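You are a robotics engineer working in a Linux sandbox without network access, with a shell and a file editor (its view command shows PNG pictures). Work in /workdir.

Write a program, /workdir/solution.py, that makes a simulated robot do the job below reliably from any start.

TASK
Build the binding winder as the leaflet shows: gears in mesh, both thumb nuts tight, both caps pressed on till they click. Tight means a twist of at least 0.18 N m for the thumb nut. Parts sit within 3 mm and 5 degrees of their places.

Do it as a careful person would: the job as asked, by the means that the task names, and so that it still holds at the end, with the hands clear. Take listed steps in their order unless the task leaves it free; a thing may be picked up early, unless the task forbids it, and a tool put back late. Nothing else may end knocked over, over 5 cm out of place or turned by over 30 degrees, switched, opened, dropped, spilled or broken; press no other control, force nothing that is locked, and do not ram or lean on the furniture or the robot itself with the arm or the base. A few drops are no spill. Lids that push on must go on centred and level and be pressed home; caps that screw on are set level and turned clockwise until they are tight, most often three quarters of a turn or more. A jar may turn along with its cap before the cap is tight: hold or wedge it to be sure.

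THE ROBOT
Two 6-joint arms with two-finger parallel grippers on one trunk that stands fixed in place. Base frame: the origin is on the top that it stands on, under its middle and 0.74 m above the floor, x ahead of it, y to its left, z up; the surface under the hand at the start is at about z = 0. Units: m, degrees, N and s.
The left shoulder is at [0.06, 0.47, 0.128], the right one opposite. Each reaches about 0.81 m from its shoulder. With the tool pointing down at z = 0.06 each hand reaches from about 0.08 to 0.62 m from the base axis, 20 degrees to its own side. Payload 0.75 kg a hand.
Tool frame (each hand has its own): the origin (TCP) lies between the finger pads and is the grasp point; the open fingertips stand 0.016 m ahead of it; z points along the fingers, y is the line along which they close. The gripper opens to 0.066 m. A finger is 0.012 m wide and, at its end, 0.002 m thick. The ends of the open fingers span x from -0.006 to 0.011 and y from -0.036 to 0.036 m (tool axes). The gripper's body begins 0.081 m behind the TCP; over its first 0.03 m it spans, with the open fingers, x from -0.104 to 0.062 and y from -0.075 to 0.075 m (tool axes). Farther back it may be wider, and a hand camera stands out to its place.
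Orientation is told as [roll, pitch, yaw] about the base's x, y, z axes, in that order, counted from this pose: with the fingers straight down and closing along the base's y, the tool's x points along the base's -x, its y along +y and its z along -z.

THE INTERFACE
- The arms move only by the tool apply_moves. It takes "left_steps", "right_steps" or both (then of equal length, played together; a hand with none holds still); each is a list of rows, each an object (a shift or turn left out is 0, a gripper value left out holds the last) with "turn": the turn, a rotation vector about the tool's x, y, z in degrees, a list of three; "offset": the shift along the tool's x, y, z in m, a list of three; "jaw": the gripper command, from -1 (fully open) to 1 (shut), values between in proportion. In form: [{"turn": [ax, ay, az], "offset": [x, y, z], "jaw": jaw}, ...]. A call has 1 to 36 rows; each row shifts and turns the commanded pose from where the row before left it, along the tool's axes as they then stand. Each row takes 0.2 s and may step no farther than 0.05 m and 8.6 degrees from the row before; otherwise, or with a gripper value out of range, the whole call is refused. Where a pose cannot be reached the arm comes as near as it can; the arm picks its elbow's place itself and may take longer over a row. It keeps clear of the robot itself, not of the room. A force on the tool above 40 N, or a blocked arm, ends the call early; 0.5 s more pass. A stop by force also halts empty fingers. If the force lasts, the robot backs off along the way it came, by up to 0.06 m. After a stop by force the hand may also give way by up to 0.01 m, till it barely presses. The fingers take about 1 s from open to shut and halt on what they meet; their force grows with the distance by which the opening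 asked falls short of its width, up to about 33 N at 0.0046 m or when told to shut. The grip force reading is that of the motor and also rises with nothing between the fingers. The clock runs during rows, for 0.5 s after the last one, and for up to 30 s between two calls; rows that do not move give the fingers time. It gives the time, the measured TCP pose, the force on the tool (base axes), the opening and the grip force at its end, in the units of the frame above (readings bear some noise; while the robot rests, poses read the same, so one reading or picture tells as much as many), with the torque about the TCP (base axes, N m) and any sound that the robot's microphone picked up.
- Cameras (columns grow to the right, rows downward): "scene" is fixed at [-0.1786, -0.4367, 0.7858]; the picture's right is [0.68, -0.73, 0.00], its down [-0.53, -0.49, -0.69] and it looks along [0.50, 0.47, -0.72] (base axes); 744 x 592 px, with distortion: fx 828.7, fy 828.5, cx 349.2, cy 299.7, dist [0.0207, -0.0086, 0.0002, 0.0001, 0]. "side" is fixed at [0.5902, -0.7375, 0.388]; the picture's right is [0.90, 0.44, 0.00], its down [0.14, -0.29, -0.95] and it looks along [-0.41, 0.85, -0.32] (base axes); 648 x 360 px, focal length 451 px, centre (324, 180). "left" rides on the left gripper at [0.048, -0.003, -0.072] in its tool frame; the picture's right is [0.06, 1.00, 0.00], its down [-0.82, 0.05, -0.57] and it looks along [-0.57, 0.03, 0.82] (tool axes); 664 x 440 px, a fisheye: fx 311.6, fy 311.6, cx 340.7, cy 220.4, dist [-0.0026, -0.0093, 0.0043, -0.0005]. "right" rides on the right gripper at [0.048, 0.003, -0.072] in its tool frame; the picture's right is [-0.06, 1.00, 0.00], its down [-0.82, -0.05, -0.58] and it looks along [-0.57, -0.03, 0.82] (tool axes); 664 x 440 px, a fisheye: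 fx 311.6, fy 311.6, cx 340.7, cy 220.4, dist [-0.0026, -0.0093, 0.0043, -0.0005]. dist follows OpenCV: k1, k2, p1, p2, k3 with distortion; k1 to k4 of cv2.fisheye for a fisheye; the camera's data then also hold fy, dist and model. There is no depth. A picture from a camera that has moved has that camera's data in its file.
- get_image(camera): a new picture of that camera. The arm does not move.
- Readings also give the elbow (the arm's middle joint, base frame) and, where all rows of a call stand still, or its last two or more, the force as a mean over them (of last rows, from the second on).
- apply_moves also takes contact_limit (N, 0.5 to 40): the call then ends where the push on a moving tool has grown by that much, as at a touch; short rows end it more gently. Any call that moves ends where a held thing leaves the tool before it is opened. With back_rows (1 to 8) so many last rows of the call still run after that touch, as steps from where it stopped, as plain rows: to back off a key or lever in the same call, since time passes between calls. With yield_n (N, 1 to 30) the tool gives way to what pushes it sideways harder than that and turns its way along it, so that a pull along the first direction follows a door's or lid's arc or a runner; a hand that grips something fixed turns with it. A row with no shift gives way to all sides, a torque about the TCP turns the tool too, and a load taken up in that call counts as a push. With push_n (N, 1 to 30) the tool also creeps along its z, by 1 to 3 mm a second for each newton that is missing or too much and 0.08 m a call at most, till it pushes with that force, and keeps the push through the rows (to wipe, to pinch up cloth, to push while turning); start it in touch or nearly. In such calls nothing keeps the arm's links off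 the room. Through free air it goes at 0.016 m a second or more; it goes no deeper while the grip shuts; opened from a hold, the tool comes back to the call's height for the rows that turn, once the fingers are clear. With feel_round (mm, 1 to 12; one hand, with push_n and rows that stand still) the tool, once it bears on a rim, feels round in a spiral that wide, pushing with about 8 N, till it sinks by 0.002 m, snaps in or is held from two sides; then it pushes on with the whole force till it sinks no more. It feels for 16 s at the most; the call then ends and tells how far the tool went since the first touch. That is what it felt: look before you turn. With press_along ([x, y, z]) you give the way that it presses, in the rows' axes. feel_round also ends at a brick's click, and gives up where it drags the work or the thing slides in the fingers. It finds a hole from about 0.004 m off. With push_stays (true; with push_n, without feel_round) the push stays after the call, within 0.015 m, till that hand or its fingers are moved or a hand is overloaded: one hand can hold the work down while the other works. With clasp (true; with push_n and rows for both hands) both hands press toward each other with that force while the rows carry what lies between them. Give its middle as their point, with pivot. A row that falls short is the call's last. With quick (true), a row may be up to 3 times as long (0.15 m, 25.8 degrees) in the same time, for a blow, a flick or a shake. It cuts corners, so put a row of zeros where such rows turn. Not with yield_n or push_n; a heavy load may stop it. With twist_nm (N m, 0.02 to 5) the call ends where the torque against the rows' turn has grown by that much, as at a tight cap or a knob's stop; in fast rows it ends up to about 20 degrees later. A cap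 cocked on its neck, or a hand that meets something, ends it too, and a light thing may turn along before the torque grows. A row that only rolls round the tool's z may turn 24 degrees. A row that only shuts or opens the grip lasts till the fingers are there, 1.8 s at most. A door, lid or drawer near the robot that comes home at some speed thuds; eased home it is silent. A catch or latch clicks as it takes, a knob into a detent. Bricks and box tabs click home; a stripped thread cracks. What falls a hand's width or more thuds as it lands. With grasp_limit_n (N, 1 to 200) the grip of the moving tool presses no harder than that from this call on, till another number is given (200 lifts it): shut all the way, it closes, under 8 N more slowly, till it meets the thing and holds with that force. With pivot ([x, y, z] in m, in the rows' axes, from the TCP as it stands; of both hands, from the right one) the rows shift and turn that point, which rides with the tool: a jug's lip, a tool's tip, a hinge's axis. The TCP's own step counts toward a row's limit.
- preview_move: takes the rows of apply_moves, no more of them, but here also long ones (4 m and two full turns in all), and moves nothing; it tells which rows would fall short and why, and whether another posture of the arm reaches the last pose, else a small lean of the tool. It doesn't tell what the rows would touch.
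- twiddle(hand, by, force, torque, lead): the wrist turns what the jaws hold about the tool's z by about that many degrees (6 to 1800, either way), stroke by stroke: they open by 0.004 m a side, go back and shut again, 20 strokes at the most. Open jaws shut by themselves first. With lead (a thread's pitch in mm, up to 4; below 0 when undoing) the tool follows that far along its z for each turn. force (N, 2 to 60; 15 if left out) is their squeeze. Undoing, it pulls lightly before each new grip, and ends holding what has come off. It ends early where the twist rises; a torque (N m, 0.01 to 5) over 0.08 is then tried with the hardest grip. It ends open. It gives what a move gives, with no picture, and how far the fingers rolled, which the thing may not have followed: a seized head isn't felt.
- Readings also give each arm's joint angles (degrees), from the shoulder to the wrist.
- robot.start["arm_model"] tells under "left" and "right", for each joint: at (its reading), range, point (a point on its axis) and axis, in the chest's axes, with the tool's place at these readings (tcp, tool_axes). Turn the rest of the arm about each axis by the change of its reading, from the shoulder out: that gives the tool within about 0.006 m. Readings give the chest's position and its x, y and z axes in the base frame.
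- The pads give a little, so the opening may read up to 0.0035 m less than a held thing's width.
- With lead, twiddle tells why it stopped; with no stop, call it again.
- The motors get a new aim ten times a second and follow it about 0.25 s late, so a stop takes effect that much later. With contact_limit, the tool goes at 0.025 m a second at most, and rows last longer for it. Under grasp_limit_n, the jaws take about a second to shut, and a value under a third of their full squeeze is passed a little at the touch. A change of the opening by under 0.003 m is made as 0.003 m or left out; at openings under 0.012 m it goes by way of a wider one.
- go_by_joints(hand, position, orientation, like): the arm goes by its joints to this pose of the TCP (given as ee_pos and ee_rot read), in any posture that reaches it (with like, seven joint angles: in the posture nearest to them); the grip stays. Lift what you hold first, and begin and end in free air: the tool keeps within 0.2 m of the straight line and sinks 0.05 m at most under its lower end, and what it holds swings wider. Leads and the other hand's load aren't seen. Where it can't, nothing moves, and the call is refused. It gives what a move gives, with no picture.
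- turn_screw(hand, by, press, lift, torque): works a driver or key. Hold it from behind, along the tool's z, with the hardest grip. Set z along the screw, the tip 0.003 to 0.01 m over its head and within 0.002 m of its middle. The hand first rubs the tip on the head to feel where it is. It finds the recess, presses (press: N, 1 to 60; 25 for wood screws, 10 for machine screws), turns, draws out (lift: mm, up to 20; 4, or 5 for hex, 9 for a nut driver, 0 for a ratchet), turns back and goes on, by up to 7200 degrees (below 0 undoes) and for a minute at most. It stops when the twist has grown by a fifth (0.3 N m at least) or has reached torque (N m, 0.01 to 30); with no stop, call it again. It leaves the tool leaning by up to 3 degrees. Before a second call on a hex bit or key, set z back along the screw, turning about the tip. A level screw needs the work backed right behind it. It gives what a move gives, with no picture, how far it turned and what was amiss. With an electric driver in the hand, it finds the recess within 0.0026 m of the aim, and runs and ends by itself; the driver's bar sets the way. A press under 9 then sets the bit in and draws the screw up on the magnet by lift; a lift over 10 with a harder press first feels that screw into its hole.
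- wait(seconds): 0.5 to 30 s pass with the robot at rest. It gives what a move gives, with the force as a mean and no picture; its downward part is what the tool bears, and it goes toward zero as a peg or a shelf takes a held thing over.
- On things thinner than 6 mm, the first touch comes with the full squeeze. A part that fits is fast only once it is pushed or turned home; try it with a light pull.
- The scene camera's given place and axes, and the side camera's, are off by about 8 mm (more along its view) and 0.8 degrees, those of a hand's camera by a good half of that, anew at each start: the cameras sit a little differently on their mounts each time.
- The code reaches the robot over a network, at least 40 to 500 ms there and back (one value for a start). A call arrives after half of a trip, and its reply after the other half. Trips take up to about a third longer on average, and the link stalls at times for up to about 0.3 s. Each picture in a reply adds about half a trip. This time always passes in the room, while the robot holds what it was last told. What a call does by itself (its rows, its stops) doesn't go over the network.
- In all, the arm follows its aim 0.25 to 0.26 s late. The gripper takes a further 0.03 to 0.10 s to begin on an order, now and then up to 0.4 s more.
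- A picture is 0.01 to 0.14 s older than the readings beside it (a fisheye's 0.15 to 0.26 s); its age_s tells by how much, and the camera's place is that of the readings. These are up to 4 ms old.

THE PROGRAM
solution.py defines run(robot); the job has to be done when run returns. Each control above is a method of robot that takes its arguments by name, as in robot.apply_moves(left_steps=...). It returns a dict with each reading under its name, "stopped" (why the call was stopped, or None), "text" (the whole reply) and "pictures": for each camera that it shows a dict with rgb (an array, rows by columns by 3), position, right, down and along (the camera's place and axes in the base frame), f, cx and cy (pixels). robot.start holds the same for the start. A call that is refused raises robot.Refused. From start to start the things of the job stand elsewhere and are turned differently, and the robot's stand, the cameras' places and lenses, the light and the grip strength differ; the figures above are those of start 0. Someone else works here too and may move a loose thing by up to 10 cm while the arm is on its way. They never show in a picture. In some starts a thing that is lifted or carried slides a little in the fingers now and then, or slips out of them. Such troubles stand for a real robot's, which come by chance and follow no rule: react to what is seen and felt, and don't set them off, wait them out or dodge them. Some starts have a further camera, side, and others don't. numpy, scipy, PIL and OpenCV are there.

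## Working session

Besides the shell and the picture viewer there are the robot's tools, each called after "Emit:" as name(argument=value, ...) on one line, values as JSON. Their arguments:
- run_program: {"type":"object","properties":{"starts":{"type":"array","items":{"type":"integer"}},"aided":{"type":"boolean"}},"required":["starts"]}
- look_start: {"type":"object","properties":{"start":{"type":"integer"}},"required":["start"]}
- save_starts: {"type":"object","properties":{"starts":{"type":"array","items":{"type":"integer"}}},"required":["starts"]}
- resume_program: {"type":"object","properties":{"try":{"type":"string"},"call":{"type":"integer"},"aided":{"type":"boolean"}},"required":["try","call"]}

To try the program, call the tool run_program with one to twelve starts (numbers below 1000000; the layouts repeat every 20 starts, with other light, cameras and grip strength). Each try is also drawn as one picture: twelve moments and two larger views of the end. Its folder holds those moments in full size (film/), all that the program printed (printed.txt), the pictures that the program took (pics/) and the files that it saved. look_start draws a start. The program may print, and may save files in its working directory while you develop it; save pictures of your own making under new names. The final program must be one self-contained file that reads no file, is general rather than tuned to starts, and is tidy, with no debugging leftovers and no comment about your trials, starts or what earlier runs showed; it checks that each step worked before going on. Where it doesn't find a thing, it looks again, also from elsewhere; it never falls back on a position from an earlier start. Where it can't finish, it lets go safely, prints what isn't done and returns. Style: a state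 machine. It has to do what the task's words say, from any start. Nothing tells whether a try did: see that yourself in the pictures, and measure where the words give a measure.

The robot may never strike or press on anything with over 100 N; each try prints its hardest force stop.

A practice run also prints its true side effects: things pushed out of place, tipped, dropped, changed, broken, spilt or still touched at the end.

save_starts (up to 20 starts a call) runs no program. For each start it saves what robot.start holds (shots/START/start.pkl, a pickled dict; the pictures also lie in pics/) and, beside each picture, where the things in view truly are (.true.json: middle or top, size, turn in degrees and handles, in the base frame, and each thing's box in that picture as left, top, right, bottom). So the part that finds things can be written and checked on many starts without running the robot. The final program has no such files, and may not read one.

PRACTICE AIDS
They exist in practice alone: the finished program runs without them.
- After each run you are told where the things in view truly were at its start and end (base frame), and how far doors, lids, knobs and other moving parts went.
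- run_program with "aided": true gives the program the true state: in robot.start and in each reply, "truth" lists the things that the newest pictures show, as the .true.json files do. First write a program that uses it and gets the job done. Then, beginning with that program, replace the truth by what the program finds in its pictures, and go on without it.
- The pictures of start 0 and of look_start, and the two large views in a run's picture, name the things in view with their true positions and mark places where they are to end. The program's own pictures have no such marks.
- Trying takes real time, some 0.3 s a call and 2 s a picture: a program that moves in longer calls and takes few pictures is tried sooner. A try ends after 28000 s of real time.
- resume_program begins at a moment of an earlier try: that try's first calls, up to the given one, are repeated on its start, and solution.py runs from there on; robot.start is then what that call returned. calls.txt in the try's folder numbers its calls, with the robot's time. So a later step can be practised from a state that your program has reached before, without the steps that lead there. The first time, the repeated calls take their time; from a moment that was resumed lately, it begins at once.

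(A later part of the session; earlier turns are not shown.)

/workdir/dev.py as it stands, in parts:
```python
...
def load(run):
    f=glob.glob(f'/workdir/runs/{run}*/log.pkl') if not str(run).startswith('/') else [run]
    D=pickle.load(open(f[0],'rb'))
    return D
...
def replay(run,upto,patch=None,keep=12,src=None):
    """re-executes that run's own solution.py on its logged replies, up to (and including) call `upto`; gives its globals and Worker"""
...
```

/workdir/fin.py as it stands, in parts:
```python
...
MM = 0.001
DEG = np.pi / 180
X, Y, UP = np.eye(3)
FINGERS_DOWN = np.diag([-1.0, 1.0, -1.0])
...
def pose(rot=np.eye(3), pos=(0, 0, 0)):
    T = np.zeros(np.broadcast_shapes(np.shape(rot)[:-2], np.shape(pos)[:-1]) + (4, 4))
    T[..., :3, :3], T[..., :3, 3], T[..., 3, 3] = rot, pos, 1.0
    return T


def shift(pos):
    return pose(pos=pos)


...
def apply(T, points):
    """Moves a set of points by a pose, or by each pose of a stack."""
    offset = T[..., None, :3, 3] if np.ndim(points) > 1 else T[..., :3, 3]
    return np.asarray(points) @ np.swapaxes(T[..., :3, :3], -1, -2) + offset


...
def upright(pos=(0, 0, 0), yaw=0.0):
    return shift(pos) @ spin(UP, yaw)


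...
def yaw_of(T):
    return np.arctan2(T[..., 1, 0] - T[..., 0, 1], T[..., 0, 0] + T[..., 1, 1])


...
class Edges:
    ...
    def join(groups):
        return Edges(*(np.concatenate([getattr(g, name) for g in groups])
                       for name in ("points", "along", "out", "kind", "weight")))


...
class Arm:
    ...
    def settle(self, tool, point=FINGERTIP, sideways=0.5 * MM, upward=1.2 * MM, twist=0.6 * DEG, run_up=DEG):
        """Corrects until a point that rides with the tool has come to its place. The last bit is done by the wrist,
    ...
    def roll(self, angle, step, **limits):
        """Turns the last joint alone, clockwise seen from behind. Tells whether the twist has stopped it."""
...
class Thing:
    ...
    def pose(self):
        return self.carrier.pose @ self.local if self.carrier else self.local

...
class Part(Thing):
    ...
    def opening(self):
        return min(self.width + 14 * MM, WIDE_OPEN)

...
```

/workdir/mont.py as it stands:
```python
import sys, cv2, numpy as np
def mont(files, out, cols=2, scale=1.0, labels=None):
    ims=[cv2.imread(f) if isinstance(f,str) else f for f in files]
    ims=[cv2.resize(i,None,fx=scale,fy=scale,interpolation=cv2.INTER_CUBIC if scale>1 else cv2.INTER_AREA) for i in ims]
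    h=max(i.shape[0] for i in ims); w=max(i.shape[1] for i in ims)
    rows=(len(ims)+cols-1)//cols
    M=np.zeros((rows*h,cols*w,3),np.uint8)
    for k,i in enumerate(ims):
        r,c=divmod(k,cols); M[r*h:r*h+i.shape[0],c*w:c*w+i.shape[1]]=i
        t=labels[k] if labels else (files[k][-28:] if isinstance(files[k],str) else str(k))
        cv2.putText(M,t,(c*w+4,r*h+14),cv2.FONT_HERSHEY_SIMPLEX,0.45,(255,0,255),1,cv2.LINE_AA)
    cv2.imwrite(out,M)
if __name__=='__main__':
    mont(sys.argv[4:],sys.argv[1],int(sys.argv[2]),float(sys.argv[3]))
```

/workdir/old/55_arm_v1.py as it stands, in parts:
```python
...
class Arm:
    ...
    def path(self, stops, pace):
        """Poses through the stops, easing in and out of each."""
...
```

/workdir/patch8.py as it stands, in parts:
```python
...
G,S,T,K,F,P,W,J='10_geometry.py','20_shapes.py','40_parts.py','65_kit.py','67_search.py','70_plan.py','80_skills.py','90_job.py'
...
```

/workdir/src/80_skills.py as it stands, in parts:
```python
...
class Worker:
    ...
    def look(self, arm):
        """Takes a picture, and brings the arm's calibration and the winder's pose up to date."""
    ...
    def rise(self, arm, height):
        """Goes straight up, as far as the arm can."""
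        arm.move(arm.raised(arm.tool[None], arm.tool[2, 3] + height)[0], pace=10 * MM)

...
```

```bash
cd /workdir && cat src/70_plan.py src/60_scene.py
```

```text
# ---------------------------------------------------------------- planning

class Move(typing.NamedTuple):
    """An arm, its tool's pose in the part's frame, and where the part is to go."""
    arm: Arm
    grasp: np.ndarray
    goal: np.ndarray
    to_seat: bool


class Planner:
    def __init__(self, scene, arms):
        self.scene, self.arms = scene, arms
        self.shunned = []

    def effort(self, arm, tools, lift=UP * 45 * MM):
        """Grows as the arm comes to be stretched or twisted, and near poses that have failed it; endless where it
        cannot work or lift."""
        q = arm.calibration.joints(tools) / DEG
        cost = (np.maximum(55 - q[..., 2], 0) / 15) ** 2 + (q[..., 3] / 50) ** 2 + (q[..., 5] / 130) ** 2
        able = (arm.room(tools) > 2 * DEG) & (arm.room(shift(lift) @ tools) > 0)
        for other, tool in self.shunned:
            if other is arm:
                offset = nudge_of(inv(tool) @ tools)
                cost = cost + 8 * ((norm(offset[..., :3]) < 22 * DEG) & (norm(offset[..., 3:]) < 20 * MM))
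        return np.where(able, cost, np.inf)

    def crowding(self, part, place, grasp):
        """Grows as the open hand comes near other things when it takes or leaves the part at this place."""
        hand = apply(place @ grasp, hand_points(part.opening()))
        free = [self.scene.clearance(hand + footing(place)[:, 2] * up * MM, part) for up in (3, 12, 25, 45)]
        if min(free) < 1.5 * MM:
            return np.inf
        return (max(12 * MM - min(free[1:]), 0) / (4 * MM)) ** 2 + 30 * (min(free) < 4.2 * MM)

    def best_goal(self, arm, part, grasp, goals, bound=np.inf):
        """The goal that is easiest with this grasp, and its cost, if that is below the bound."""
        best, efforts = None, 2 * self.effort(arm, goals @ grasp)
        for choice in np.argsort(efforts):
            if efforts[choice] >= bound:
                break
            cost = efforts[choice] + self.crowding(part, goals[choice], grasp)
            if cost < bound:
                best, bound = goals[choice], cost
        return best, bound

    def leg(self, part, start, goals, to_seat, choices=None):
        """The easiest way to take the part from one place to one of the goals with a single grasp."""
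        grasps, leans = choices or part.grasps(part.leans)
        best, least = None, np.inf
        for arm in self.arms:
            takings = (leans / (15 * DEG)) ** 2 + self.effort(arm, start @ grasps, footing(start)[:, 2] * part.headroom())
            hopes = takings + 2 * self.effort(arm, goals @ grasps[:, None]).min(1)
            for index in np.argsort(hopes):
                if hopes[index] >= least:
                    break
                taking = takings[index] + self.crowding(part, start, grasps[index])
                if taking < least:
                    goal, cost = self.best_goal(arm, part, grasps[index], goals, least - taking)
                    if goal is not None:
                        best, least = Move(arm, grasps[index], goal, to_seat), taking + cost
        return best, least

    def spots(self, part, nearness):
        """Upright poses at free places on the board, the nearest places first."""
        places = apply(self.scene.board.pose, lattice(span(120, 15), span(330, 30), (12,)) * MM)
        ring = circle(part.solid.reach + 12 * MM)
        outline = np.vstack([ring, ring / 2, np.zeros(3)]) + UP * 11 * MM
        for place in places[np.argsort(nearness(places))]:
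            if self.scene.clearance(outline + place, part) > 10 * MM:
                yield upright(place, np.arange(12) * np.pi / 6)

    def handy_spots(self, part):
        """A few free spots that both arms reach well."""
        def reach_of_both(places):
            return np.max([norm((places - arm.chain.points[1])[:, :2]) for arm in self.arms], 0)
        return itertools.islice(self.spots(part, reach_of_both), 0, 18, 3)

    def route(self, part):
        """The next move: straight to the seat where that is easy, else to a spot where it can be taken anew."""
        seats = part.seats(self.scene.base)
        best, least = self.leg(part, part.pose, seats, True)
        if least < 10:
            return best
        for spot in self.handy_spots(part):
            first, cost = self.leg(part, part.pose, spot, False)
            if first and cost + 5 < least:
                cost += 5 + self.leg(part, first.goal, seats, True)[1]
                if cost < least:
                    best, least = first, cost
        if best is None:
            raise Trouble(f"found no way to bring the {part.name} to its place")
        return best

    def righting(self, part):
        """A move that sets a fallen part down so that it drops onto its foot, or onto its side if it lies on its head.
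        Where the hand has no room for that, one that brings it to a free spot as it lies."""
        tilt, slopes = tilt_of(part.pose), (part.pose @ part.pivots())[:, 2, :2]
        pivots = part.pivots()[slopes[:, 0] + np.abs(slopes[:, 1]) < np.min(slopes[:, 0] + np.abs(slopes[:, 1])) + 0.15]
        nearby = itertools.islice(self.spots(part, lambda places: norm(places - part.pose[:3, 3])), 0, 12, 4)
        spots = [*nearby, *self.handy_spots(part)]
        for turned, places in ((90 * DEG if tilt > 140 * DEG else 22 * DEG, spots), (tilt, spots[3:])):
            legs = [self.leg(part, part.pose, spot @ part.lying(pivot, turned), False,
                             part.pivot_grasps(pivot, (tilt + turned) / 2)) for spot in places for pivot in pivots]
            move, cost = min(legs, key=lambda leg: leg[1], default=(None, np.inf))
            say("righting", tilt / DEG, turned / DEG, cost, len(pivots))
            if cost < 60:
                return move
        raise Trouble(f"found no way to set the {part.name} upright")

    def nearby_spot(self, arm):
        """A free place where the arm can put down what it holds: upright, else as it is held, else from a little above."""
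        part = arm.load
        spots = itertools.islice(self.spots(part, lambda places: norm(places - part.pose[:3, 3])), 60)
        lies = np.eye(4), part.grounded(pose(part.pose[:3, :3]))
        for rise, lie, spot in itertools.product((0, 6 * MM, 12 * MM), lies, spots):
            goal = self.best_goal(arm, part, inv(part.local), spot @ shift(UP * rise) @ lie, 8 + rise / MM)[0]
            if goal is not None:
                return goal
        raise Trouble(f"found no place to put the {part.name} down")

    def from_above(self, part):
        """The arm and the grasp that best work on a seated part with the fingers straight down."""
        grasps = part.grasps((0,))[0]
        seat = self.scene.base.pose @ shift(part.seat)
        costs = np.array([self.effort(arm, seat @ grasps) for arm in self.arms])
        if np.isinf(costs.min()):
            raise Trouble(f"cannot get at the {part.name} from above")
        arm, index = np.unravel_index(np.argmin(costs), costs.shape)
        return self.arms[arm], seat @ grasps[index]

    def way(self, arm, goal, gap):
        """Tool poses up, across and down to a goal. A load goes as low as is safe, an empty hand above all parts."""
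        start, load = arm.tool, arm.load
        points = hand_points(gap)
        lowest = min(start[2, 3], goal[2, 3])
        if load:
            points = np.vstack([points, apply(load.local, load.solid.rims)])
        elif norm((goal - start)[:2, 3]) > 40 * MM:
            lowest = max(lowest, 0.11)
        paths = [np.concatenate([[start], across]) for across in (arm.sweep(start, goal), arm.swing(start, goal))]
        if not self.scene.mapped:
            return next(filter(arm.allows, paths), paths[0])[1:]
        for margin, level, path in itertools.product((14 * MM, 6 * MM), np.arange(lowest, 0.26, 12 * MM), paths):
            path = arm.raised(path, level)
            dense = np.linspace(apply(path[:-1], points), apply(path[1:], points), 3)
            if arm.allows(path) and self.scene.clearance(dense, load) > margin:
                return np.concatenate([arm.line(start, path[0], 15 * MM), path[1:], arm.line(path[-1], goal, 15 * MM)])
        raise Trouble(f"found no free way for the {arm.side} hand")

# ---------------------------------------------------------------- what stands where

class Thing:
    """Something with a known shape. Its pose is kept in the frame of what carries it: a hand, the base or the world."""

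    def __init__(self, name, solid, lookalikes=(), telltale=None):
        """At the turns in `lookalikes` it looks the same but for the solid `telltale`."""
        self.name, self.solid = name, solid
        self.lookalikes, self.telltale = lookalikes, telltale
        self.carrier = self.local = self.last_seen = None

    @property
    def pose(self):
        return self.carrier.pose @ self.local if self.carrier else self.local

    def put(self, T, carrier=None):
        self.carrier, self.local = carrier, inv(carrier.pose) @ T if carrier else T

    def forget(self):
        if self.pose is not None:
            self.last_seen = self.pose
        self.carrier = self.local = None

    def edges(self, eye):
        T = self.pose
        return self.solid.edges(apply(inv(T), eye)).moved(T)


def blobs(mask, least):
    """The outlines of a mask's patches, the largest first."""
    outlines = cv2.findContours(np.uint8(mask), cv2.RETR_EXTERNAL, cv2.CHAIN_APPROX_NONE)[0]
    return [outline[:, 0] for outline in sorted(outlines, key=cv2.contourArea, reverse=True)
            if cv2.contourArea(outline) >= least]


class Scene:
    def __init__(self, parts=()):
        self.board, self.base = Thing("board", BOARD), Thing("base", BASE, (0, np.pi), Solid(*BASE.prisms[3:5]))
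        self.leaflet, self.sticks = Thing("leaflet", LEAFLET), Thing("sticks", STICKS)
        self.things = [self.base, self.leaflet, self.sticks, *parts]
        self.random = np.random.default_rng(0)
        self.mapped = self.base_lost = False

    def known(self, *but):
        return [thing for thing in self.things if thing.pose is not None and thing not in but]

    def clearance(self, points, *but):
        """How far the nearest of these points stays from the table, the robot's trunk and all that is known."""
        points = points.reshape(-1, 3)
        nearest = min(points[:, 2].min(), norm(points[:, :2]).min() - TRUNK_RADIUS)
        for thing in (self.board, *self.known(*but)):
            local = apply(inv(thing.pose), points)
            near = (norm(local[:, :2]) < thing.solid.reach + nearest) & (local[:, 2] < thing.solid.height + nearest)
            if near.any():
                nearest = min(nearest, thing.solid.distance(local[near]).min())
        return nearest

    def unhidden(self, points, eye, *but):
        seen = np.ones(len(points), bool)
        for thing in self.known(*but):
            back = inv(thing.pose)
            seen &= ~thing.solid.hides(apply(back, points), apply(back, eye))
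        return seen

    def outlines(self, eye):
        edges = Edges.join([self.base.edges(eye), self.board.edges(eye)])
        return edges[self.unhidden(edges.points, eye)]

    def board_marks(self, eye):
        grid = GRID.moved(self.board.pose)
        edges = Edges.join([self.board.edges(eye), grid[norm(grid.points - eye) < 1.5 * eye[2] + 0.06]])
        return edges[self.unhidden(edges.points, eye)]

    def in_sight(self, thing, T, feature=None):
        """A source of the edges, in its own frame, that a thing or one of its features would show at this pose."""
        def source(eye):
            edges = (feature or thing.solid).edges(eye)
            return edges[self.unhidden(apply(T, edges.points), apply(T, eye), thing)]
        return source

    def spot_base(self, view):
        """The base's pose as this view alone would have it, found by its colour and size."""
        red, green, blue = np.moveaxis(view.rgb, 2, 0)
        for outline in blobs(view.free & (green > 1.2 * red + 4) & (green > 0.9 * blue), 2000)[:3]:
            middle, sides, angle = cv2.minAreaRect(np.float32(view.on_level(outline, 25 * MM)[:, :2]))
            if not (0.22 < max(sides) < 0.36 and 0.07 < min(sides) < 0.14):
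                continue
            yaw = angle * DEG + np.pi / 2 * (sides[0] > sides[1])
            fits = [Fit([(view, view.pose, BASE.edges)], upright((*middle, BOARD.height), yaw + flip),
                        stiffness(5, 30), (20, 10, 5, 2)) for flip in (0, np.pi)]
            fit = max(fits, key=lambda fit: fit.share)
            if fit.share > 0.55 and fit.count > 120:
                return fit.pose
        return None

    def spot_board(self, view):
        """Takes the world's frame from a first view of the base and of the board under it."""
        spotted = self.spot_base(view)
        if spotted is None:
            return False
        self.base.put(upright((*spotted[:2, 3], BOARD.height), yaw_of(spotted)))
        view.pose = self.base.pose @ inv(spotted) @ view.pose
        around = upright((*spotted[:2, 3], 0), wrap(yaw_of(spotted), np.pi))
        offsets = lattice(span(110, 4), span(230, 4), (0,)) * MM
        guesses = around @ shift(offsets[np.argsort(norm(offsets))])
        rims = BOARD.edges(apply(inv(around), view.pose[:3, 3]))
        for index in np.argsort(-view.match(rims, inv(view.pose) @ guesses, 2.5))[:12:2]:
            self.board.put(guesses[index])
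            fit = Fit([(view, view.pose, self.board.edges)], np.eye(4), stiffness((1, 1, 3), 10), (12, 6, 3))
            fit = Fit([(view, view.pose, self.board_marks)], fit.pose, stiffness(1, 10), (3, 2))
            if self.convincing(fit):
                found = fit.pose @ self.board.pose
                self.board.put(upright((*found[:2, 3], 0), yaw_of(found)))
                return True
        self.base.forget()
        self.board.forget()
        return False

    def complete(self, arms, views):
        """Moves the world's frame to the robot's foot, slides the board by whole cells of its grid to where the views
        show its rims, and finds the leaflet that leans behind it."""
        foot = np.mean([arm.calibration.x[6:12] for arm in arms], 0)
        change = inv(upright((foot[3], foot[4], 0), foot[2]))
        for arm in arms:
            arm.calibration.rebase(change)
        for view in views:
            view.pose = change @ view.pose
        for thing in (self.board, self.base):
            thing.put(change @ thing.pose)
        cells = lattice(span(60, 20), span(60, 20), (0,)) * MM
        board = self.likeliest(BOARD, self.board.pose @ shift(cells[np.argsort(norm(cells))]), views)
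        self.board.put(board)
        lean = shift(X * (BOARD.prisms[0].half[0] + 13 * MM)) @ spin(Y, -LEAFLET_SLOPE)
        places = lattice(span(12, 4) + 4, span(80, 2), (0,)) * MM
        seen = self.likeliest(LEAFLET, board @ shift(places[np.argsort(norm(places))]) @ lean, views)
        self.leaflet.put(board @ shift(Y * (inv(board) @ seen)[1, 3]) @ lean)
        say("board", board[:2, 3] / MM, "leaflet", self.leaflet.pose[:2, 3] / MM)
        self.mapped = True

    @staticmethod
    def likeliest(solid, guesses, views):
        scores = [view.match(solid.edges(apply(inv(guesses[0]), view.pose[:3, 3])), inv(view.pose) @ guesses, 2)
                  for view in views]
        return guesses[np.argmax(np.sum(scores, 0))]

    def orient(self, arm, view):
        """Corrects the view's pose by the board, and lets the arm learn from it."""
        if self.board.pose is None and not self.spot_board(view):
            return False
        carry = adjoint(arm.tool)
        doubt = carry @ arm.calibration.doubt(arm.q) @ carry.T
        for guess, reaches, covariance in self.guesses(view, doubt):
            prior = np.linalg.inv(covariance)
            start = Fit([(view, np.eye(4), self.outlines)], guess, prior, reaches).pose if reaches else guess
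            fit = Fit([(view, np.eye(4), self.board_marks)], start, prior, (4, 2), centre=guess)
            if self.convincing(fit):
                view.pose, view.oriented = inv(fit.pose), True
                tool = view.pose @ inv(arm.mount)
                carry = adjoint(inv(tool))
                seen = fit.information - prior + stiffness(10, 100)
                arm.calibration.learn(arm.q, tool, 2 * carry @ np.linalg.inv(seen) @ carry.T)
                arm.calibration.pin(arm.q, tool)
                grey = np.median(view.sample(view.rgb, view.pixels(fit.edges.points)), 0)
                arm.cast = view.cast = grey / grey[1]
                return True
        return False

    def guesses(self, view, doubt):
        """Poses of the world in the camera's frame to start from, how far to search, and how unsure they are."""
        expected = inv(view.pose)
        draws = expected @ nudge(self.random.multivariate_normal(np.zeros(6), doubt, 400))
        blur = np.std(view.project(apply(draws, view.on_level(view.centre, BOARD.height))), 0).max()
        if blur < 3:
            yield expected, (), doubt
        if blur < 12:
            yield expected, (12, 6), doubt
        spotted = self.spot_base(view)
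        if spotted is not None:
            flip = spin(UP, np.pi * (spotted[:3, 0] @ self.base.pose[:3, 0] < 0))
            yield expected @ spotted @ flip @ inv(self.base.pose), (8, 4), np.linalg.inv(stiffness(3, 20))
        edges = self.outlines(view.pose[:3, 3])
        edges = edges[view.within(view.free, view.pixels(edges.points))]
        if len(edges) > 20:
            draws[0] = expected
            for index in np.argsort(-view.match(edges, draws, 4))[:3]:
                yield draws[index], (16, 8, 4), 2 * doubt

    def convincing(self, fit):
        """Whether the grid's lines were found in both directions."""
        lines = fit.edges.kind == Edges.LINE
        lengthwise = np.abs(fit.edges.along @ self.board.pose[:3, 1]) > 0.7
        return all(fit.hits[chosen].sum() > 0.25 * chosen.sum() + 8 for chosen in (lines & lengthwise, lines & ~lengthwise))

    def track_base(self, view):
        """Keeps the base's place up to date, for it slides when it is pushed."""
        base = self.base.pose

        def source(eye):
            eye = apply(base, eye)
            groups = [(thing, thing.edges(eye)) for thing in self.things if self.base in (thing, thing.carrier)]
            return Edges.join([edges[self.unhidden(edges.points, eye, thing)] for thing, edges in groups]).moved(inv(base))
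        prior = stiffness((0.01, 0.01, 0.4), (0.8, 0.8, 0.01))
        fit = Fit([(view, view.pose, source)], base, prior, (4, 2))
        if fit.count < 40:
            return
        fits = [Fit([(view, view.pose, source)], base, prior / 9, (14, 7, 3, 2))]
        if max(fit.share, fits[0].share) < 0.7:
            offsets = lattice(span(4, 1), span(14, 2), span(14, 2), (0,))
            offsets = offsets[np.argsort(norm(offsets))]
            guesses = base @ upright(offsets[:, 1:] * MM, offsets[:, 0] * DEG)
            guess = guesses[np.argmax(view.match(fit.edges[::2], inv(view.pose) @ guesses, 2))]
            fits.append(Fit([(view, view.pose, source)], guess, prior / 9, (6, 3, 2)))
        fit = max([fit] + [other for other in fits if other.share > fit.share + 0.05], key=lambda fit: fit.share)
        found = fit.pose if fit.share > 0.5 else None
        if found is None and self.mapped and (self.base_lost or fit.count > 100 and fit.share < 0.35):
            found = self.spot_base(view)
            self.base_lost = found is None
        if found is not None:
            found = upright((*found[:2, 3], BOARD.height), yaw_of(base) + wrap(yaw_of(found) - yaw_of(base), np.pi))
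            moved = norm(apply(found, BASE.prisms[0].points) - apply(base, BASE.prisms[0].points)).max()
            if moved > 2.5 * MM or BASE.distance(apply(inv(base), view.pose[:3, 3])) < 0.16 or not self.mapped:
                self.base.put(found)
            self.base_lost = False
        say("  base %.2f" % fit.share, fit.count, nudge_of(inv(base) @ self.base.pose)[2:5] / spreads(1, 1)[2:5], view.oriented) if self.mapped and (fit.share < 0.65 or not view.oriented or norm((base - self.base.pose)[:3, 3]) > 0.5 * MM) else 0
```

```bash
cd /workdir && cat ln.sh; grep -n -E "stroke|slow|final|==|TROUBLE|base " runs/020_start66/lines.txt | sed -n 25,110p | cut -c1-150
```

```text
#!/bin/bash
sed -e 's/  */ /g; s/\[ /[/g; s/\. / /g; s/ \]/]/g; s/\.\]/]/g; s/-0 /0 /g; s/ True$//; s/ {}//' /workdir/runs/$1*/lines.txt | cut -c1-${2:-260}
179:134 == pick bridge plate 247.7
193:148 == mount bridge plate 271.6
213:170 == check bridge plate 307.0
216:171 == choose bridge plate 307.0
217:171 == prepare thumb nut 307.0
218:171 == plan thumb nut 307.0
220:171 == pick thumb nut 307.0
225:179 == mount thumb nut 323.9
238:194 == check thumb nut 347.2
241:195 == fasten thumb nut 347.2
244:202 stroke 319.1 3.5 24.2 False [0.2 1.4 3.8]
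247:209 stroke 320.2 5.2 24.2 False [-0.5  0.7  6. ]
250:216 stroke 319.0 3.8 25.0 False [-0.7  0.7  6.3]
253:223 stroke 319.7 3.1 24.7 False [-0.7  0.6  4.4]
257:231 stroke 320.3 4.2 25.2 False [-0.6  0.9  8.5]
260:238 stroke 319.9 1.7 25.2 False [-0.6  0.9  6. ]
263:245 stroke 300.4 -12.5 25.2 True [-0.8  0.6  6.6]
271:257 slow 35.0 -15.0 25.2 True
272:258 final 38.0 12.6
276:266 slow 48.7 19.8 25.0 False
279:273 slow 48.8 12.8 25.0 False
284:282 slow 48.8 10.0 25.0 False
288:290 slow 29.9 -1.4 25.2 True
289:291 final 32.7 28.7
290:293 == check thumb nut 579.0
291:294   base 0.90 230 [-0.1  0.4  0.8] True
294:294 == choose thumb nut 579.0
295:294 == prepare thumb nut 579.0
296:294 == plan thumb nut 579.0
298:294 == pick thumb nut 579.0
304:303 == mount thumb nut 597.5
305:305   base 0.95 77 [-0.  -0.3 -0.6] True
317:317 == check thumb nut 619.1
320:318 == fasten thumb nut 619.1
321:321   base 0.69 153 [-0.7 -1.2 -0.3] True
326:327 stroke -319.2 1.0 25.2 False [-0.2  0.4  5.5]
327:330   base 0.79 119 [ 0.3  0.4 -0.7] True
331:335 stroke -318.9 2.1 24.2 False [1.  0.9 4.7]
335:343 stroke -320.4 3.9 24.2 False [1.  1.4 3.9]
336:346   base 0.58 124 [-0.2 -0.2 -0.2] True
343:354 stroke -318.2 3.6 24.4 False [0.3 1.6 4.1]
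344:357   base 0.57 117 [-0.1  0.  -0.4] True
350:364 stroke -319.6 1.2 23.4 False [ 4.2 -1.1  3.2]
351:367   base 0.60 138 [0.5 0.7 0.5] True
356:373 stroke -319.7 4.8 25.0 False [0.8 0.7 4.7]
357:376   base 0.55 128 [ 0.2  0.3 -0.1] True
361:381 stroke -310.9 -8.0 25.2 True [1.5 1.  5.6]
362:384   base 0.63 173 [ 0.  -0.2 -0. ] True
369:392 slow -49.1 10.6 25.2 False
370:395   base 0.59 157 [-0.1  0.   0.1] True
374:400 slow -49.4 12.9 25.2 False
375:403   base 0.60 157 [0.1 0.  0.1] True
383:412 slow -49.1 12.7 25.2 False
384:415   base 0.64 121 [ 0.1  0.2 -3.7] True
389:420 TROUBLE the fingers did not get the thumb nut
390:420 == recover thumb nut 845.9
391:423 == search thumb nut 849.1
392:425   base 0.83 614 [-0.2 -0.1  5.1] True
395:427 == check thumb nut 859.8
398:428 == fasten thumb nut 859.8
402:436 stroke -27.1 -7.7 25.2 True [-0.5  1.4  7. ]
404:442 slow -48.7 14.5 25.0 False
410:452 slow -49.5 6.1 25.2 False
415:461 slow -48.9 8.3 25.2 False
416:464   base 0.79 131 [-0.  -0.  -0.5] True
420:469 TROUBLE the left hand was stopped: stopped in row 7 (left hand): the held thing left the tool; the commanded pose is now the measured one
421:469 == recover thumb nut 958.9
422:472 == search thumb nut 962.1
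423:474   base 0.77 607 [-1.7  3.5  1.2] True
426:476 == check thumb nut 968.0
429:477 == fasten thumb nut 968.0
433:485 stroke -32.0 -7.2 25.2 True [-0.4 -0.6  7.6]
438:494 slow -49.4 13.8 25.0 False
443:503 slow -48.7 21.0 25.2 False
449:513 slow -49.2 14.9 25.2 False
452:520 TROUBLE the left hand was stopped: stopped in row 7 (left hand): the held thing left the tool; the commanded pose is now the measured one
453:520 == recover thumb nut 1071.8
454:523 == search thumb nut 1075.0
455:525   base 0.80 620 [-0.7  1.3  0.6] True
458:527 == check thumb nut 1081.7
461:528 == fasten thumb nut 1081.7
465:536 TROUBLE the left hand was stopped: stopped in row 7 (left hand): the held thing left the tool; the commanded pose is now the measured one
466:536 == recover thumb nut 1101.8
467:539 == search thumb nut 1105.0
468:541   base 0.82 617 [-0.9  2.1  1.1] True
471:543 == check thumb nut 1111.9
```

```bash
cd /workdir && cat dv/rec.py dv/dbg.py; ls dv; cat dev.py | head -90
```

```text
# ======== dev harness
import pickle, time, traceback
np.set_printoptions(precision=2, suppress=True, linewidth=200)
def six(T): x=nudge_of(T); return np.r_[x[:3]/DEG,x[3:]/MM]
def pack(r):
    r=dict(r)
    if r.get('pictures'): r['pictures']={c:dict(p,rgb=cv2.imencode('.png',p['rgb'])[1].tobytes()) for c,p in r['pictures'].items()}
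    return r
class Rec:
    def __init__(s,robot):
        s._r=robot;s.start=robot.start;s.Refused=robot.Refused;s.log=[('start',{},pack(robot.start))];s.truth={};s.notes=[];s.t={}
        s.see(robot.start)
    def see(s,r):
        for t in r.get('truth') or []: s.truth[(t['name'],round(t['centre'][1],1) if t['name']=='thumb nut' and 0 else 0)]=t
        if r.get('truth'): s.last_truth=r['truth']
    def __getattr__(s,name):
        f=getattr(s._r,name)
        def g(**kw):
            t=time.time();r=f(**kw);a=s.t.setdefault(name,[0,0.]);a[0]+=1;a[1]+=time.time()-t
            s.log.append((name,kw,pack(r)));s.see(r)
            if r.get('clock',0)>2300: raise Exception('TOO LONG')
            return r
        return g
    def save(s):
        pickle.dump(dict(log=s.log,notes=s.notes),open('log.pkl','wb'))
        print('calls',{k:(a,round(b)) for k,(a,b) in s.t.items()},'cpu %.0f'%time.process_time())
LINES=[]
def say(*w): LINES.append('%d '%(len(RR.log)-1)+' '.join(('%.1f'%x if isinstance(x,float) else str(np.round(x,1)) if isinstance(x,np.ndarray) else str(x)) for x in w))
def exp(R): Job(R).run()
def run(robot):
    global RR
    RR=R=Rec(robot)
    try: exp(R)
    except Exception: say(traceback.format_exc());print('CRASH',traceback.format_exc()[-300:])
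    open('lines.txt','w').write('\n'.join(LINES));R.save()
capfit.py
caps.py
dbg.py
drop.py
findtest.py
h.py
mock.py
plan_test.py
rec.py
righttest.py
seed.py
surveytest.py
tip.py
x1.py
x2.py
x3.py
x4.py
import glob,pickle,sys,time,json
for _f in sorted(glob.glob('/workdir/src/*.py')): exec(compile(open(_f).read(),_f,'exec'))
from mont import mont
np.set_printoptions(precision=2,suppress=True,linewidth=200)
def rpy2R(r): return Rotation.from_euler('xyz',r,degrees=True).as_matrix()@FINGERS_DOWN
def six(T): x=nudge_of(T); return np.r_[x[:3]/DEG,x[3:]/MM]
def draw(view,edges_cam,im=None,k=1,col=(255,0,255),crop=None):
    if im is None: im=cv2.resize(view.rgb[...,::-1].astype(np.uint8),None,fx=k,fy=k,interpolation=cv2.INTER_CUBIC)
    px,n=view.trace(edges_cam)
    for p,q in zip(px,n):
        if not view.within(view.clear,p): continue
        t=q[::-1]*(1,-1)*0.5
        a=((p+.5-t)*k-.5)*16;b=((p+.5+t)*k-.5)*16
        cv2.line(im,tuple(a.astype(int)),tuple(b.astype(int)),col if view.within(view.free,p) else (120,120,120),1,cv2.LINE_AA,4)
    return im
def plot(series,w=600,h=330,title=''):
    im=np.full((h,w,3),255,np.uint8);A=np.vstack([np.c_[x,y] for x,y in series]);lo=A.min(0);hi=A.max(0)+1e-9
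    for (x,y),c in zip(series,[(200,0,0),(0,0,220),(0,150,0),(0,0,0),(200,0,200),(0,160,200)]*9):
        P=np.int32(np.c_[40+(np.array(x)-lo[0])/(hi[0]-lo[0])*(w-50),h-20-(np.array(y)-lo[1])/(hi[1]-lo[1])*(h-40)])
        cv2.polylines(im,[P],False,c,1,cv2.LINE_AA);[cv2.circle(im,tuple(map(int,p)),2,c,-1) for p in P]
    for t,p in((f'{hi[1]:.2f}',(0,28)),(f'{lo[1]:.2f}',(0,h-20)),(f'{lo[0]:.2f}',(40,h-4)),(f'{hi[0]:.2f}',(w-60,h-4)),(title,(200,12))):cv2.putText(im,t,p,0,.42,(0,0,0),1,cv2.LINE_AA)
    return im
def load(run):
    f=glob.glob(f'/workdir/runs/{run}*/log.pkl') if not str(run).startswith('/') else [run]
    D=pickle.load(open(f[0],'rb'))
    return D
def unpack(r):
    r=dict(r)
    if r.get('pictures'): r['pictures']={c:dict(p,rgb=cv2.imdecode(np.frombuffer(p['rgb'],np.uint8),1)) for c,p in r['pictures'].items()}
    return r
def readpose(r,side): return pose(rpy2R(r[side+'_ee_rot']),r[side+'_ee_pos'])
def joint_log(D,side):
    st=D['log'][0][2];ch=Chain(st['arm_model'][side],frame(st['chest axes'],st['chest position']));C=readpose(st,side);out=[]
    for i,(n,kw,r) in enumerate(D['log']):
        if n=='apply_moves' and side+'_steps' in kw:
            for row in kw[side+'_steps']: C=C@pose(turn(np.array(row.get('turn',[0,0,0]))*DEG),row.get('offset',[0,0,0]))
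            out.append((i,len(kw[side+'_steps']),ch.inverse(C)/DEG,ch.inverse(readpose(r,side))/DEG,r))
    return out
class Halt(BaseException): pass
def replay(run,upto,patch=None,keep=12,src=None):
    """re-executes that run's own solution.py on its logged replies, up to (and including) call `upto`; gives its globals and Worker"""
    import gc,os
    folder=glob.glob(f'/workdir/runs/{run}*')[0];D=pickle.load(open(folder+'/log.pkl','rb'));G={'__name__':'old'}
    exec(compile(open(src or folder+'/solution.py').read(),'old','exec'),G);G['pack']=lambda r:r
    class Rb:
        class Refused(Exception):pass
        start=unpack(D['log'][0][2]);i=0
        def __getattr__(s,n):
            def f(**kw):
                s.i+=1
                if s.i>upto or s.i>=len(D['log']): raise Halt
                assert D['log'][s.i][0]==n,(s.i,n,D['log'][s.i][0]);return unpack(D['log'][s.i][2])
            return f
    views={};pic=G['Arm'].picture;rb=Rb()
    def picture(a):
        v=pic(a);views[rb.i]=v
        if len(views)>keep: views.pop(min(views))
        return v
    G['Arm'].picture=picture;G['RR']=R=G['Rec'](rb)
    if patch:patch(G)
    J=G.get('Test',G['Job'])(R)
    try:J.run()
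    except Halt:pass
    return G,J,views,D
def crop(G,W,v,things,k=3,c=None,w=220,h=147):
    im=None
    for t,col in things: im=draw(v,t.edges(v.pose[:3,3]).moved(inv(v.pose)),im,k,col)
    p=v.pixels(c).astype(int);x=np.clip(p[0]-w//2,0,664-w);y=np.clip(p[1]-h//2,0,440-h);return im[y*k:(y+h)*k,x*k:(x+w)*k]

def tr(D,i,name):
    "newest truth entries of that name at call i"
    for k in range(i,-1,-1):
        T=[t for t in D['log'][k][2].get('truth') or [] if t['name']==name]
        if T:return [(np.round(np.array(t['centre'])*1000).astype(int).tolist(),t['yaw'],t['tilt']) for t in T]

def snapshot(run,upto,ids,name):
    "saves the scene's poses and some views of a replayed run, for use with newer code"
    G,J,views,D=replay(run,upto,keep=40)
    S=J.scene;poses=[t.pose for t in [S.board]+S.things]
    V={i:dict(pic=D['log'][i][2],pose=v.pose,free=v.free,cast=v.cast,oriented=v.oriented) for i,v in views.items() if ids is None or i in ids}
    pickle.dump((poses,V),open(name,'wb'))
def restore(name):
    poses,V=pickle.load(open(name,'rb'));parts=kit();S=Scene(parts);S.mapped=True
    for t,T in zip([S.board]+S.things,poses):t.put(T)
    views={}
    for i,d in V.items():
        v=View(next(iter(unpack(d['pic'])['pictures'].values())));v.pose,v.free,v.cast,v.oriented=d['pose'],d['free'],d['cast'],d['oriented'];views[i]=v
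    return S,parts,views
def say(*w): print(' '.join(('%.1f'%x if isinstance(x,float) else str(np.round(x,1)) if isinstance(x,np.ndarray) else str(x)) for x in w))
```

```bash
cd /workdir && cat >> dev.py <<'EOF'

def freeze(run,upto,out='dv/state.py'):
    "writes dv/state.py: thaw(robot) gives the Job as it stood when call upto+1 was about to be made"
    import io,base64,zlib
    G,J,views,D=replay(run,upto,keep=1)
    class P(pickle.Pickler):
        def persistent_id(s,o):
            if o is G['RR']: return 'robot'
            if isinstance(o,type) and o.__module__=='old': return o.__name__
    b=io.BytesIO();P(b,2).dump(J)
    open(out,'w').write('''
import base64,zlib,io
STATE=%r
def thaw(robot):
    class U(pickle.Unpickler):
        def persistent_load(s,n): return robot if n=='robot' else globals()[n]
    return U(io.BytesIO(zlib.decompress(base64.b64decode(STATE)))).load()
'''%base64.b64encode(zlib.compress(b.getvalue())).decode())
    return G,J,views,D
EOF
cat > t.py <<'EOF'
from dev import *
D=load('020_start66')
for i in range(400,415):
    n,kw,r=D['log'][i]
    s='left'
    rows=kw.get(s+'_steps',[])
    print(i,n,len(rows),{k:v for k,v in kw.items() if 'steps' not in k},[x.get('jaw') for x in rows if 'jaw' in x],r.get(s+'_finger_gap'),r.get(s+'_gripper_force'),r.get(s+'_torque'),r.get(s+'_wrist_force'))
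for s in('left','right'):
    print(s,sorted([r[s+'_gripper_force'] for n,k,r in D['log'] if s+'_gripper_force' in r])[-20:])
G,J,v,D=freeze('020_start66',413)
import os;print(os.path.getsize('dv/state.py'))
EOF
python3 t.py
```

```text
400 apply_moves 35 {'twist_nm': 0.25} [] 0.0252 20.7 [0.01, 0.01, 0.13] [0.2, -0.2, 3.6]
401 apply_moves 2 {} [-0.209090909090909] 0.0403 0.1 [-0.1, 0.04, 0.04] [-1.6, 0.5, 1.5]
402 apply_moves 4 {} [] 0.0403 0.0 [-0.09, -0.17, -0.05] [-2.5, 3.1, 0.2]
403 get_image 0 {'camera': 'left'} [] None None None None
404 apply_moves 6 {} [] 0.0403 0.0 [0.17, 0.04, 0.03] [3.3, -3.7, -3.1]
405 apply_moves 4 {} [] 0.0403 0.1 [0.24, 0.08, -0.03] [-1.7, 2.5, -0.9]
406 apply_moves 4 {} [] 0.0403 0.0 [0.07, -0.03, -0.05] [-2.8, 2.5, -0.4]
407 apply_moves 6 {} [] 0.0403 0.2 [0.07, 0.16, 0.02] [-3.7, 4.5, 0.6]
408 apply_moves 6 {} [] 0.0403 0.1 [0.06, 0.0, -0.07] [3.1, -3.9, -2.9]
409 apply_moves 6 {} [] 0.0403 0.0 [-0.22, -0.1, 0.01] [-5.0, 6.0, -0.7]
410 apply_moves 2 {} [1.0] 0.0252 21.3 [-0.12, -0.04, 0.04] [-3.6, 5.6, 2.3]
411 apply_moves 5 {} [] 0.0252 20.7 [-0.07, 0.06, 0.02] [-1.1, 2.1, 5.8]
412 apply_moves 35 {'twist_nm': 0.25} [] 0.0252 21.0 [0.14, 0.05, 0.13] [1.0, -2.2, 4.2]
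413 apply_moves 2 {} [-0.209090909090909] 0.0403 0.0 [0.06, 0.07, 0.01] [0.1, -1.4, 2.3]
414 apply_moves 10 {} [] 0.0403 0.1 [0.02, 0.09, 0.02] [-1.6, 2.5, 0.5]
left [21.3, 21.3, 21.3, 21.3, 21.3, 21.3, 21.4, 21.4, 21.4, 21.5, 21.5, 21.5, 21.6, 21.6, 21.6, 21.6, 21.7, 21.7, 21.8, 21.9]
right [21.2, 21.2, 21.2, 21.2, 21.2, 21.2, 21.2, 21.2, 21.2, 21.3, 21.3, 21.3, 21.3, 21.3, 21.4, 21.4, 21.5, 21.6, 21.6, 21.7]
131957
```

```bash
cd /workdir && cat > dv/nut.py <<'EOF'
def exp(R):
    J=thaw(R);W=J.worker;arm=W.arms[0];nut=J.part;S=W.scene
    def yaw():
        r=R.get_image(camera='left');T=[t for t in r.get('truth') or [] if t['name']=='thumb nut' and t['centre'][1]>S.base.pose[1,3]]
        return (T[0]['yaw'],np.round(np.array(T[0]['centre'])*1000,2).tolist()) if T else None
    def grip(dz,dx):
        place = apply(S.base.pose, nut.seat + UP * (nut.rest + 2 * MM+dz*MM))
        pinch=nut.pinch+X*dx*MM
        tool = upright(place, yaw_of(arm.tool @ pose(FINGERS_DOWN))) @ pose(FINGERS_DOWN) @ shift(-pinch)
        arm.settle(tool, pinch, sideways=0.6 * MM, upward=MM, twist=5 * DEG)
        arm.grip(0)
    arm.aim,arm.aim_known=arm.aim,True
    arm.roll(-arm.rolled,23*DEG)
    W.look(arm)
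    print('start',yaw(),S.base.pose[:3,3]/MM)
    arm.roll(20*DEG,1.5*DEG);print('free twist',arm.twist);arm.roll(-20*DEG,1.5*DEG);print('free back',arm.twist)
    for dz,dx,step in ((0,0,1.5),(0,0,5),(0,0,15),(-4,0,1.5),(0,3,1.5),(-4,3,1.5),(3,0,1.5),(0,0,0.5)):
        try:
            W.look(arm);grip(dz,dx);g=arm.gap/MM
            arm.roll(-25*DEG,5*DEG);y0=yaw();t0=arm.twist
            out=[]
            for k in range(3):
                arm.roll(15*DEG,step*DEG);out.append((round(arm.twist,2),yaw()[0]))
            arm.grip(nut.opening());y=yaw()
            print(dz,dx,step,'gap %.1f'%g,'loose',y0[0],round(t0,2),out,'end',y)
            arm.roll(-arm.rolled,23*DEG)
        except Trouble as e:
            print(dz,dx,step,e);arm.grip(nut.opening())
    W.rise(arm,45*MM)
EOF
./build.sh dv/rec.py dv/state.py dv/nut.py; cat build.sh; cat dv/dbg.py | head -3
```

```text
2376 solution.py
#!/bin/bash
# usage: build.sh [extra dev files...]
cd /workdir; cat src/*.py "$@" > solution.py; python3 -m py_compile solution.py && wc -l solution.py
LINES=[]
def say(*w): LINES.append('%d '%(len(RR.log)-1)+' '.join(('%.1f'%x if isinstance(x,float) else str(np.round(x,1)) if isinstance(x,np.ndarray) else str(x)) for x in w))
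def exp(R): Job(R).run()
```

Emit:
resume_program(try="020_start66", call=413, aided=true)

```text
start 66: the program crashed; ended at 835 s after 0 calls; force stops 0; side effects: none; picture: runs/021_start66/film.png
truly, at the start (base frame, m): large gear middle [0.158, -0.085, 0.033], turned 108.0 degrees; small gear middle [0.302, 0.386, 0.043], turned 117.0 degrees; middle gear middle [0.151, 0.142, 0.011], turned -105.0 degrees; bridge plate middle [0.445, 0.05, 0.028], turned -90.0 degrees; crank middle [0.412, -0.197, 0.032], turned -143.0 degrees; binding reel middle [0.406, 0.282, 0.024], turned 115.0 degrees; thumb nut middle [0.322, 0.226, 0.02], turned 0.0 degrees; thumb nut middle [0.39, -0.125, 0.02], turned -155.0 degrees; crank cap middle [0.384, -0.068, 0.019], turned 62.0 degrees; reel cap middle [0.39, 0.071, 0.019], turned -109.0 degrees; winder base middle [0.305, 0.05, 0.041], turned -90.0 degrees; grey project board middle [0.35, 0.05, 0.012], turned -90.0 degrees; winder leaflet middle [0.627, 0.032, 0.133], turned -89.0 degrees; turned star flag middle [0.395, -0.394, 0.001], its own corners [[0.422, -0.432, 0.001], [0.421, -0.356, 0.001], [0.322, -0.394, 0.0], [0.322, -0.394, 0.0]], 100% lying open; turned holly flag middle [0.267, -0.396, 0.001], its own corners [[0.291, -0.435, 0.001], [0.294, -0.36, 0.001], [0.194, -0.393, 0.0], [0.194, -0.393, 0.0]], 100% lying open
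truly, at the end (base frame, m): large gear middle [0.305, -0.002, 0.056], turned 0.0 degrees; small gear middle [0.306, 0.101, 0.061], turned 86.0 degrees; middle gear middle [0.306, 0.059, 0.041], turned -89.0 degrees; bridge plate middle [0.305, 0.051, 0.056], turned -90.0 degrees; crank middle [0.412, -0.197, 0.032], turned -143.0 degrees; binding reel middle [0.406, 0.282, 0.024], turned 115.0 degrees; thumb nut middle [0.306, 0.175, 0.068], turned -17.0 degrees; thumb nut middle [0.305, -0.075, 0.068], turned 177.0 degrees; crank cap middle [0.384, -0.068, 0.019], turned 62.0 degrees; reel cap middle [0.39, 0.071, 0.019], turned -109.0 degrees; winder base middle [0.306, 0.05, 0.041], turned -90.0 degrees; grey project board middle [0.35, 0.05, 0.012], turned -90.0 degrees; turned star flag middle [0.395, -0.394, 0.001], its own corners [[0.422, -0.432, 0.001], [0.421, -0.356, 0.001], [0.322, -0.394, 0.0], [0.322, -0.394, 0.0]], 100% lying open; turned holly flag middle [0.267, -0.396, 0.001], its own corners [[0.291, -0.435, 0.001], [0.294, -0.36, 0.001], [0.194, -0.393, 0.0], [0.194, -0.393, 0.0]], 100% lying open; turned deer flag middle [0.394, -0.505, 0.001], its own corners [[0.42, -0.543, 0.001], [0.42, -0.467, 0.001], [0.32, -0.505, 0.001], [0.32, -0.505, 0.001]], 100% lying open; turned forest flag middle [0.259, -0.521, 0.001], its own corners [[0.272, -0.564, 0.001], [0.296, -0.493, 0.001], [0.189, -0.499, 0.0], [0.189, -0.499, 0.0]], 100% lying open
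Traceback (most recent call last):
  File "solution.py", line 2313, in run
    Job(robot).run()
    ~~~^^^^^^^
  File "solution.py", line 2116, in __init__
    self.worker = Worker(robot, self.parts)
                  ~~~~~~^^^^^^^^^^^^^^^^^^^
  File "solution.py", line 1842, in __init__
    self.arms = [Arm(robot, side) for side in self.PARKING]
                 ~~~^^^^^^^^^^^^^
  File "solution.py", line 774, in __init__
    self.mount = self.told_mount = inv(self.read) @ View(start["pictures"][side]).pose
                                                         ~~~~~~~~~~~~~~~~~^^^^^^
KeyError: 'left'
```

```bash
cd /workdir && wc -l solution.py runs/021_start66/solution.py; grep -n "^def run\|^def exp" solution.py; diff <(cat solution.py) runs/021_start66/solution.py | head -5 | cut -c1-100
```

```text
  2376 solution.py
  2376 runs/021_start66/solution.py
  4752 total
2312:def run(robot):
2348:def exp(R):
```

```bash
cd /workdir && ./build.sh dv/rec.py dv/dbg.py dv/state.py dv/nut.py
```

```text
2385 solution.py
```

Emit:
resume_program(try="020_start66", call=413, aided=true)

```text
start 66: the program ran to its end; ended at 1036 s after 150 calls; force stops 0; side effects: none; picture: runs/022_start66/film.png
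truly, at the start (base frame, m): large gear middle [0.158, -0.085, 0.033], turned 108.0 degrees; small gear middle [0.302, 0.386, 0.043], turned 117.0 degrees; middle gear middle [0.151, 0.142, 0.011], turned -105.0 degrees; bridge plate middle [0.445, 0.05, 0.028], turned -90.0 degrees; crank middle [0.412, -0.197, 0.032], turned -143.0 degrees; binding reel middle [0.406, 0.282, 0.024], turned 115.0 degrees; thumb nut middle [0.322, 0.226, 0.02], turned 0.0 degrees; thumb nut middle [0.39, -0.125, 0.02], turned -155.0 degrees; crank cap middle [0.384, -0.068, 0.019], turned 62.0 degrees; reel cap middle [0.39, 0.071, 0.019], turned -109.0 degrees; winder base middle [0.305, 0.05, 0.041], turned -90.0 degrees; grey project board middle [0.35, 0.05, 0.012], turned -90.0 degrees; winder leaflet middle [0.627, 0.032, 0.133], turned -89.0 degrees; turned star flag middle [0.395, -0.394, 0.001], its own corners [[0.422, -0.432, 0.001], [0.421, -0.356, 0.001], [0.322, -0.394, 0.0], [0.322, -0.394, 0.0]], 100% lying open; turned holly flag middle [0.267, -0.396, 0.001], its own corners [[0.291, -0.435, 0.001], [0.294, -0.36, 0.001], [0.194, -0.393, 0.0], [0.194, -0.393, 0.0]], 100% lying open
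truly, at the end (base frame, m): large gear middle [0.306, -0.002, 0.056], turned -1.0 degrees; small gear middle [0.307, 0.101, 0.061], turned 86.0 degrees; middle gear middle [0.306, 0.058, 0.041], turned -89.0 degrees; bridge plate middle [0.306, 0.05, 0.056], turned -90.0 degrees; crank middle [0.412, -0.197, 0.032], turned -143.0 degrees; binding reel middle [0.406, 0.282, 0.024], turned 115.0 degrees; thumb nut middle [0.307, 0.174, 0.068], turned -23.0 degrees; thumb nut middle [0.305, -0.076, 0.068], turned 177.0 degrees; crank cap middle [0.384, -0.068, 0.019], turned 62.0 degrees; reel cap middle [0.39, 0.071, 0.019], turned -109.0 degrees; winder base middle [0.306, 0.049, 0.041], turned -90.0 degrees; grey project board middle [0.35, 0.05, 0.012], turned -90.0 degrees; turned star flag middle [0.395, -0.394, 0.001], its own corners [[0.422, -0.432, 0.001], [0.421, -0.356, 0.001], [0.322, -0.394, 0.0], [0.322, -0.394, 0.0]], 100% lying open; turned holly flag middle [0.267, -0.396, 0.001], its own corners [[0.291, -0.435, 0.001], [0.294, -0.36, 0.001], [0.194, -0.393, 0.0], [0.194, -0.393, 0.0]], 100% lying open; turned deer flag middle [0.394, -0.505, 0.001], its own corners [[0.42, -0.543, 0.001], [0.42, -0.467, 0.001], [0.32, -0.505, 0.001], [0.32, -0.505, 0.001]], 100% lying open; turned forest flag middle [0.259, -0.521, 0.001], its own corners [[0.272, -0.564, 0.001], [0.296, -0.493, 0.001], [0.189, -0.499, 0.0], [0.189, -0.499, 0.0]], 100% lying open
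start (-17.0, [306.0, 175.0, 68.0]) [307.8   47.91  12.  ]
free twist 0.005143131369718085
free back 0.00581507872063217
0 0 1.5 gap 25.0 loose -17.0 -0.07 [(np.float64(0.1), -17.0), (np.float64(0.19), -17.0), (np.float64(0.21), -18.0)] end (-18.0, [306.0, 175.0, 68.0])
0 0 5 gap 25.0 loose -18.0 -0.11 [(np.float64(0.19), -18.0), (np.float64(0.14), -18.0), (np.float64(0.26), -18.0)] end (-18.0, [306.0, 175.0, 68.0])
0 0 15 gap 25.0 loose -18.0 -0.13 [(np.float64(0.1), -18.0), (np.float64(0.2), -18.0), (np.float64(0.14), -18.0)] end (-18.0, [306.0, 175.0, 68.0])
-4 0 1.5 gap 24.2 loose 6.0 -0.1 [(np.float64(0.17), -6.0), (np.float64(0.34), -17.0), (np.float64(0.34), -21.0)] end (-21.0, [307.0, 175.0, 68.0])
0 3 1.5 gap 25.0 loose -21.0 -0.13 [(np.float64(0.18), -21.0), (np.float64(0.2), -21.0), (np.float64(0.16), -21.0)] end (-21.0, [307.0, 175.0, 68.0])
-4 3 1.5 gap 24.7 loose -21.0 -0.11 [(np.float64(0.13), -21.0), (np.float64(0.21), -21.0), (np.float64(0.2), -21.0)] end (-21.0, [307.0, 175.0, 68.0])
3 0 1.5 gap 25.0 loose -21.0 -0.08 [(np.float64(0.22), -21.0), (np.float64(0.22), -22.0), (np.float64(0.08), -22.0)] end (-22.0, [307.0, 174.0, 68.0])
0 0 0.5 gap 25.0 loose -22.0 -0.13 [(np.float64(0.15), -22.0), (np.float64(0.13), -22.0), (np.float64(0.22), -23.0)] end (-23.0, [307.0, 174.0, 68.0])
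calls {'apply_moves': (100, 389), 'get_image': (50, 79)} cpu 4
```

```bash
cd /workdir && python3 - <<'EOF'
s=open('dv/nut.py').read()
a=s.index("    arm.roll(20*DEG,1.5*DEG)");b=s.index("    W.rise(arm,45*MM)")
s=s[:a]+'''    def h(): return (apply(arm.tool,nut.pinch)-apply(S.base.pose,nut.seat))/MM
    for n,(dz,dx) in enumerate(((-5,0),(-3,0),(-6,0),(-4,2),(-2,0),(-5,0))):
        try:
            arm.roll(n*7*DEG-arm.rolled,23*DEG)
            W.look(arm);grip(dz,dx);g=arm.gap/MM;at=h()
            arm.roll(-48*DEG,5*DEG);y0=yaw();t0=arm.twist
            out=[]
            for k in range(18 if n==0 else 6):
                arm.roll((4 if n==0 else 12)*DEG,1.5*DEG);out.append('%.2f@%d/%.1f'%(arm.twist,yaw()[0],arm.gap/MM))
            arm.grip(nut.opening());y=yaw()
            print(dz,dx,at,'gap %.1f'%g,'loose',y0[0],round(t0,2),' '.join(out),'end',y[0])
        except Trouble as e:
            print(dz,dx,e);arm.grip(nut.opening())
'''+s[b:]
open('dv/nut.py','w').write(s)
EOF
./build.sh dv/rec.py dv/dbg.py dv/state.py dv/nut.py
```

```text
2385 solution.py
```

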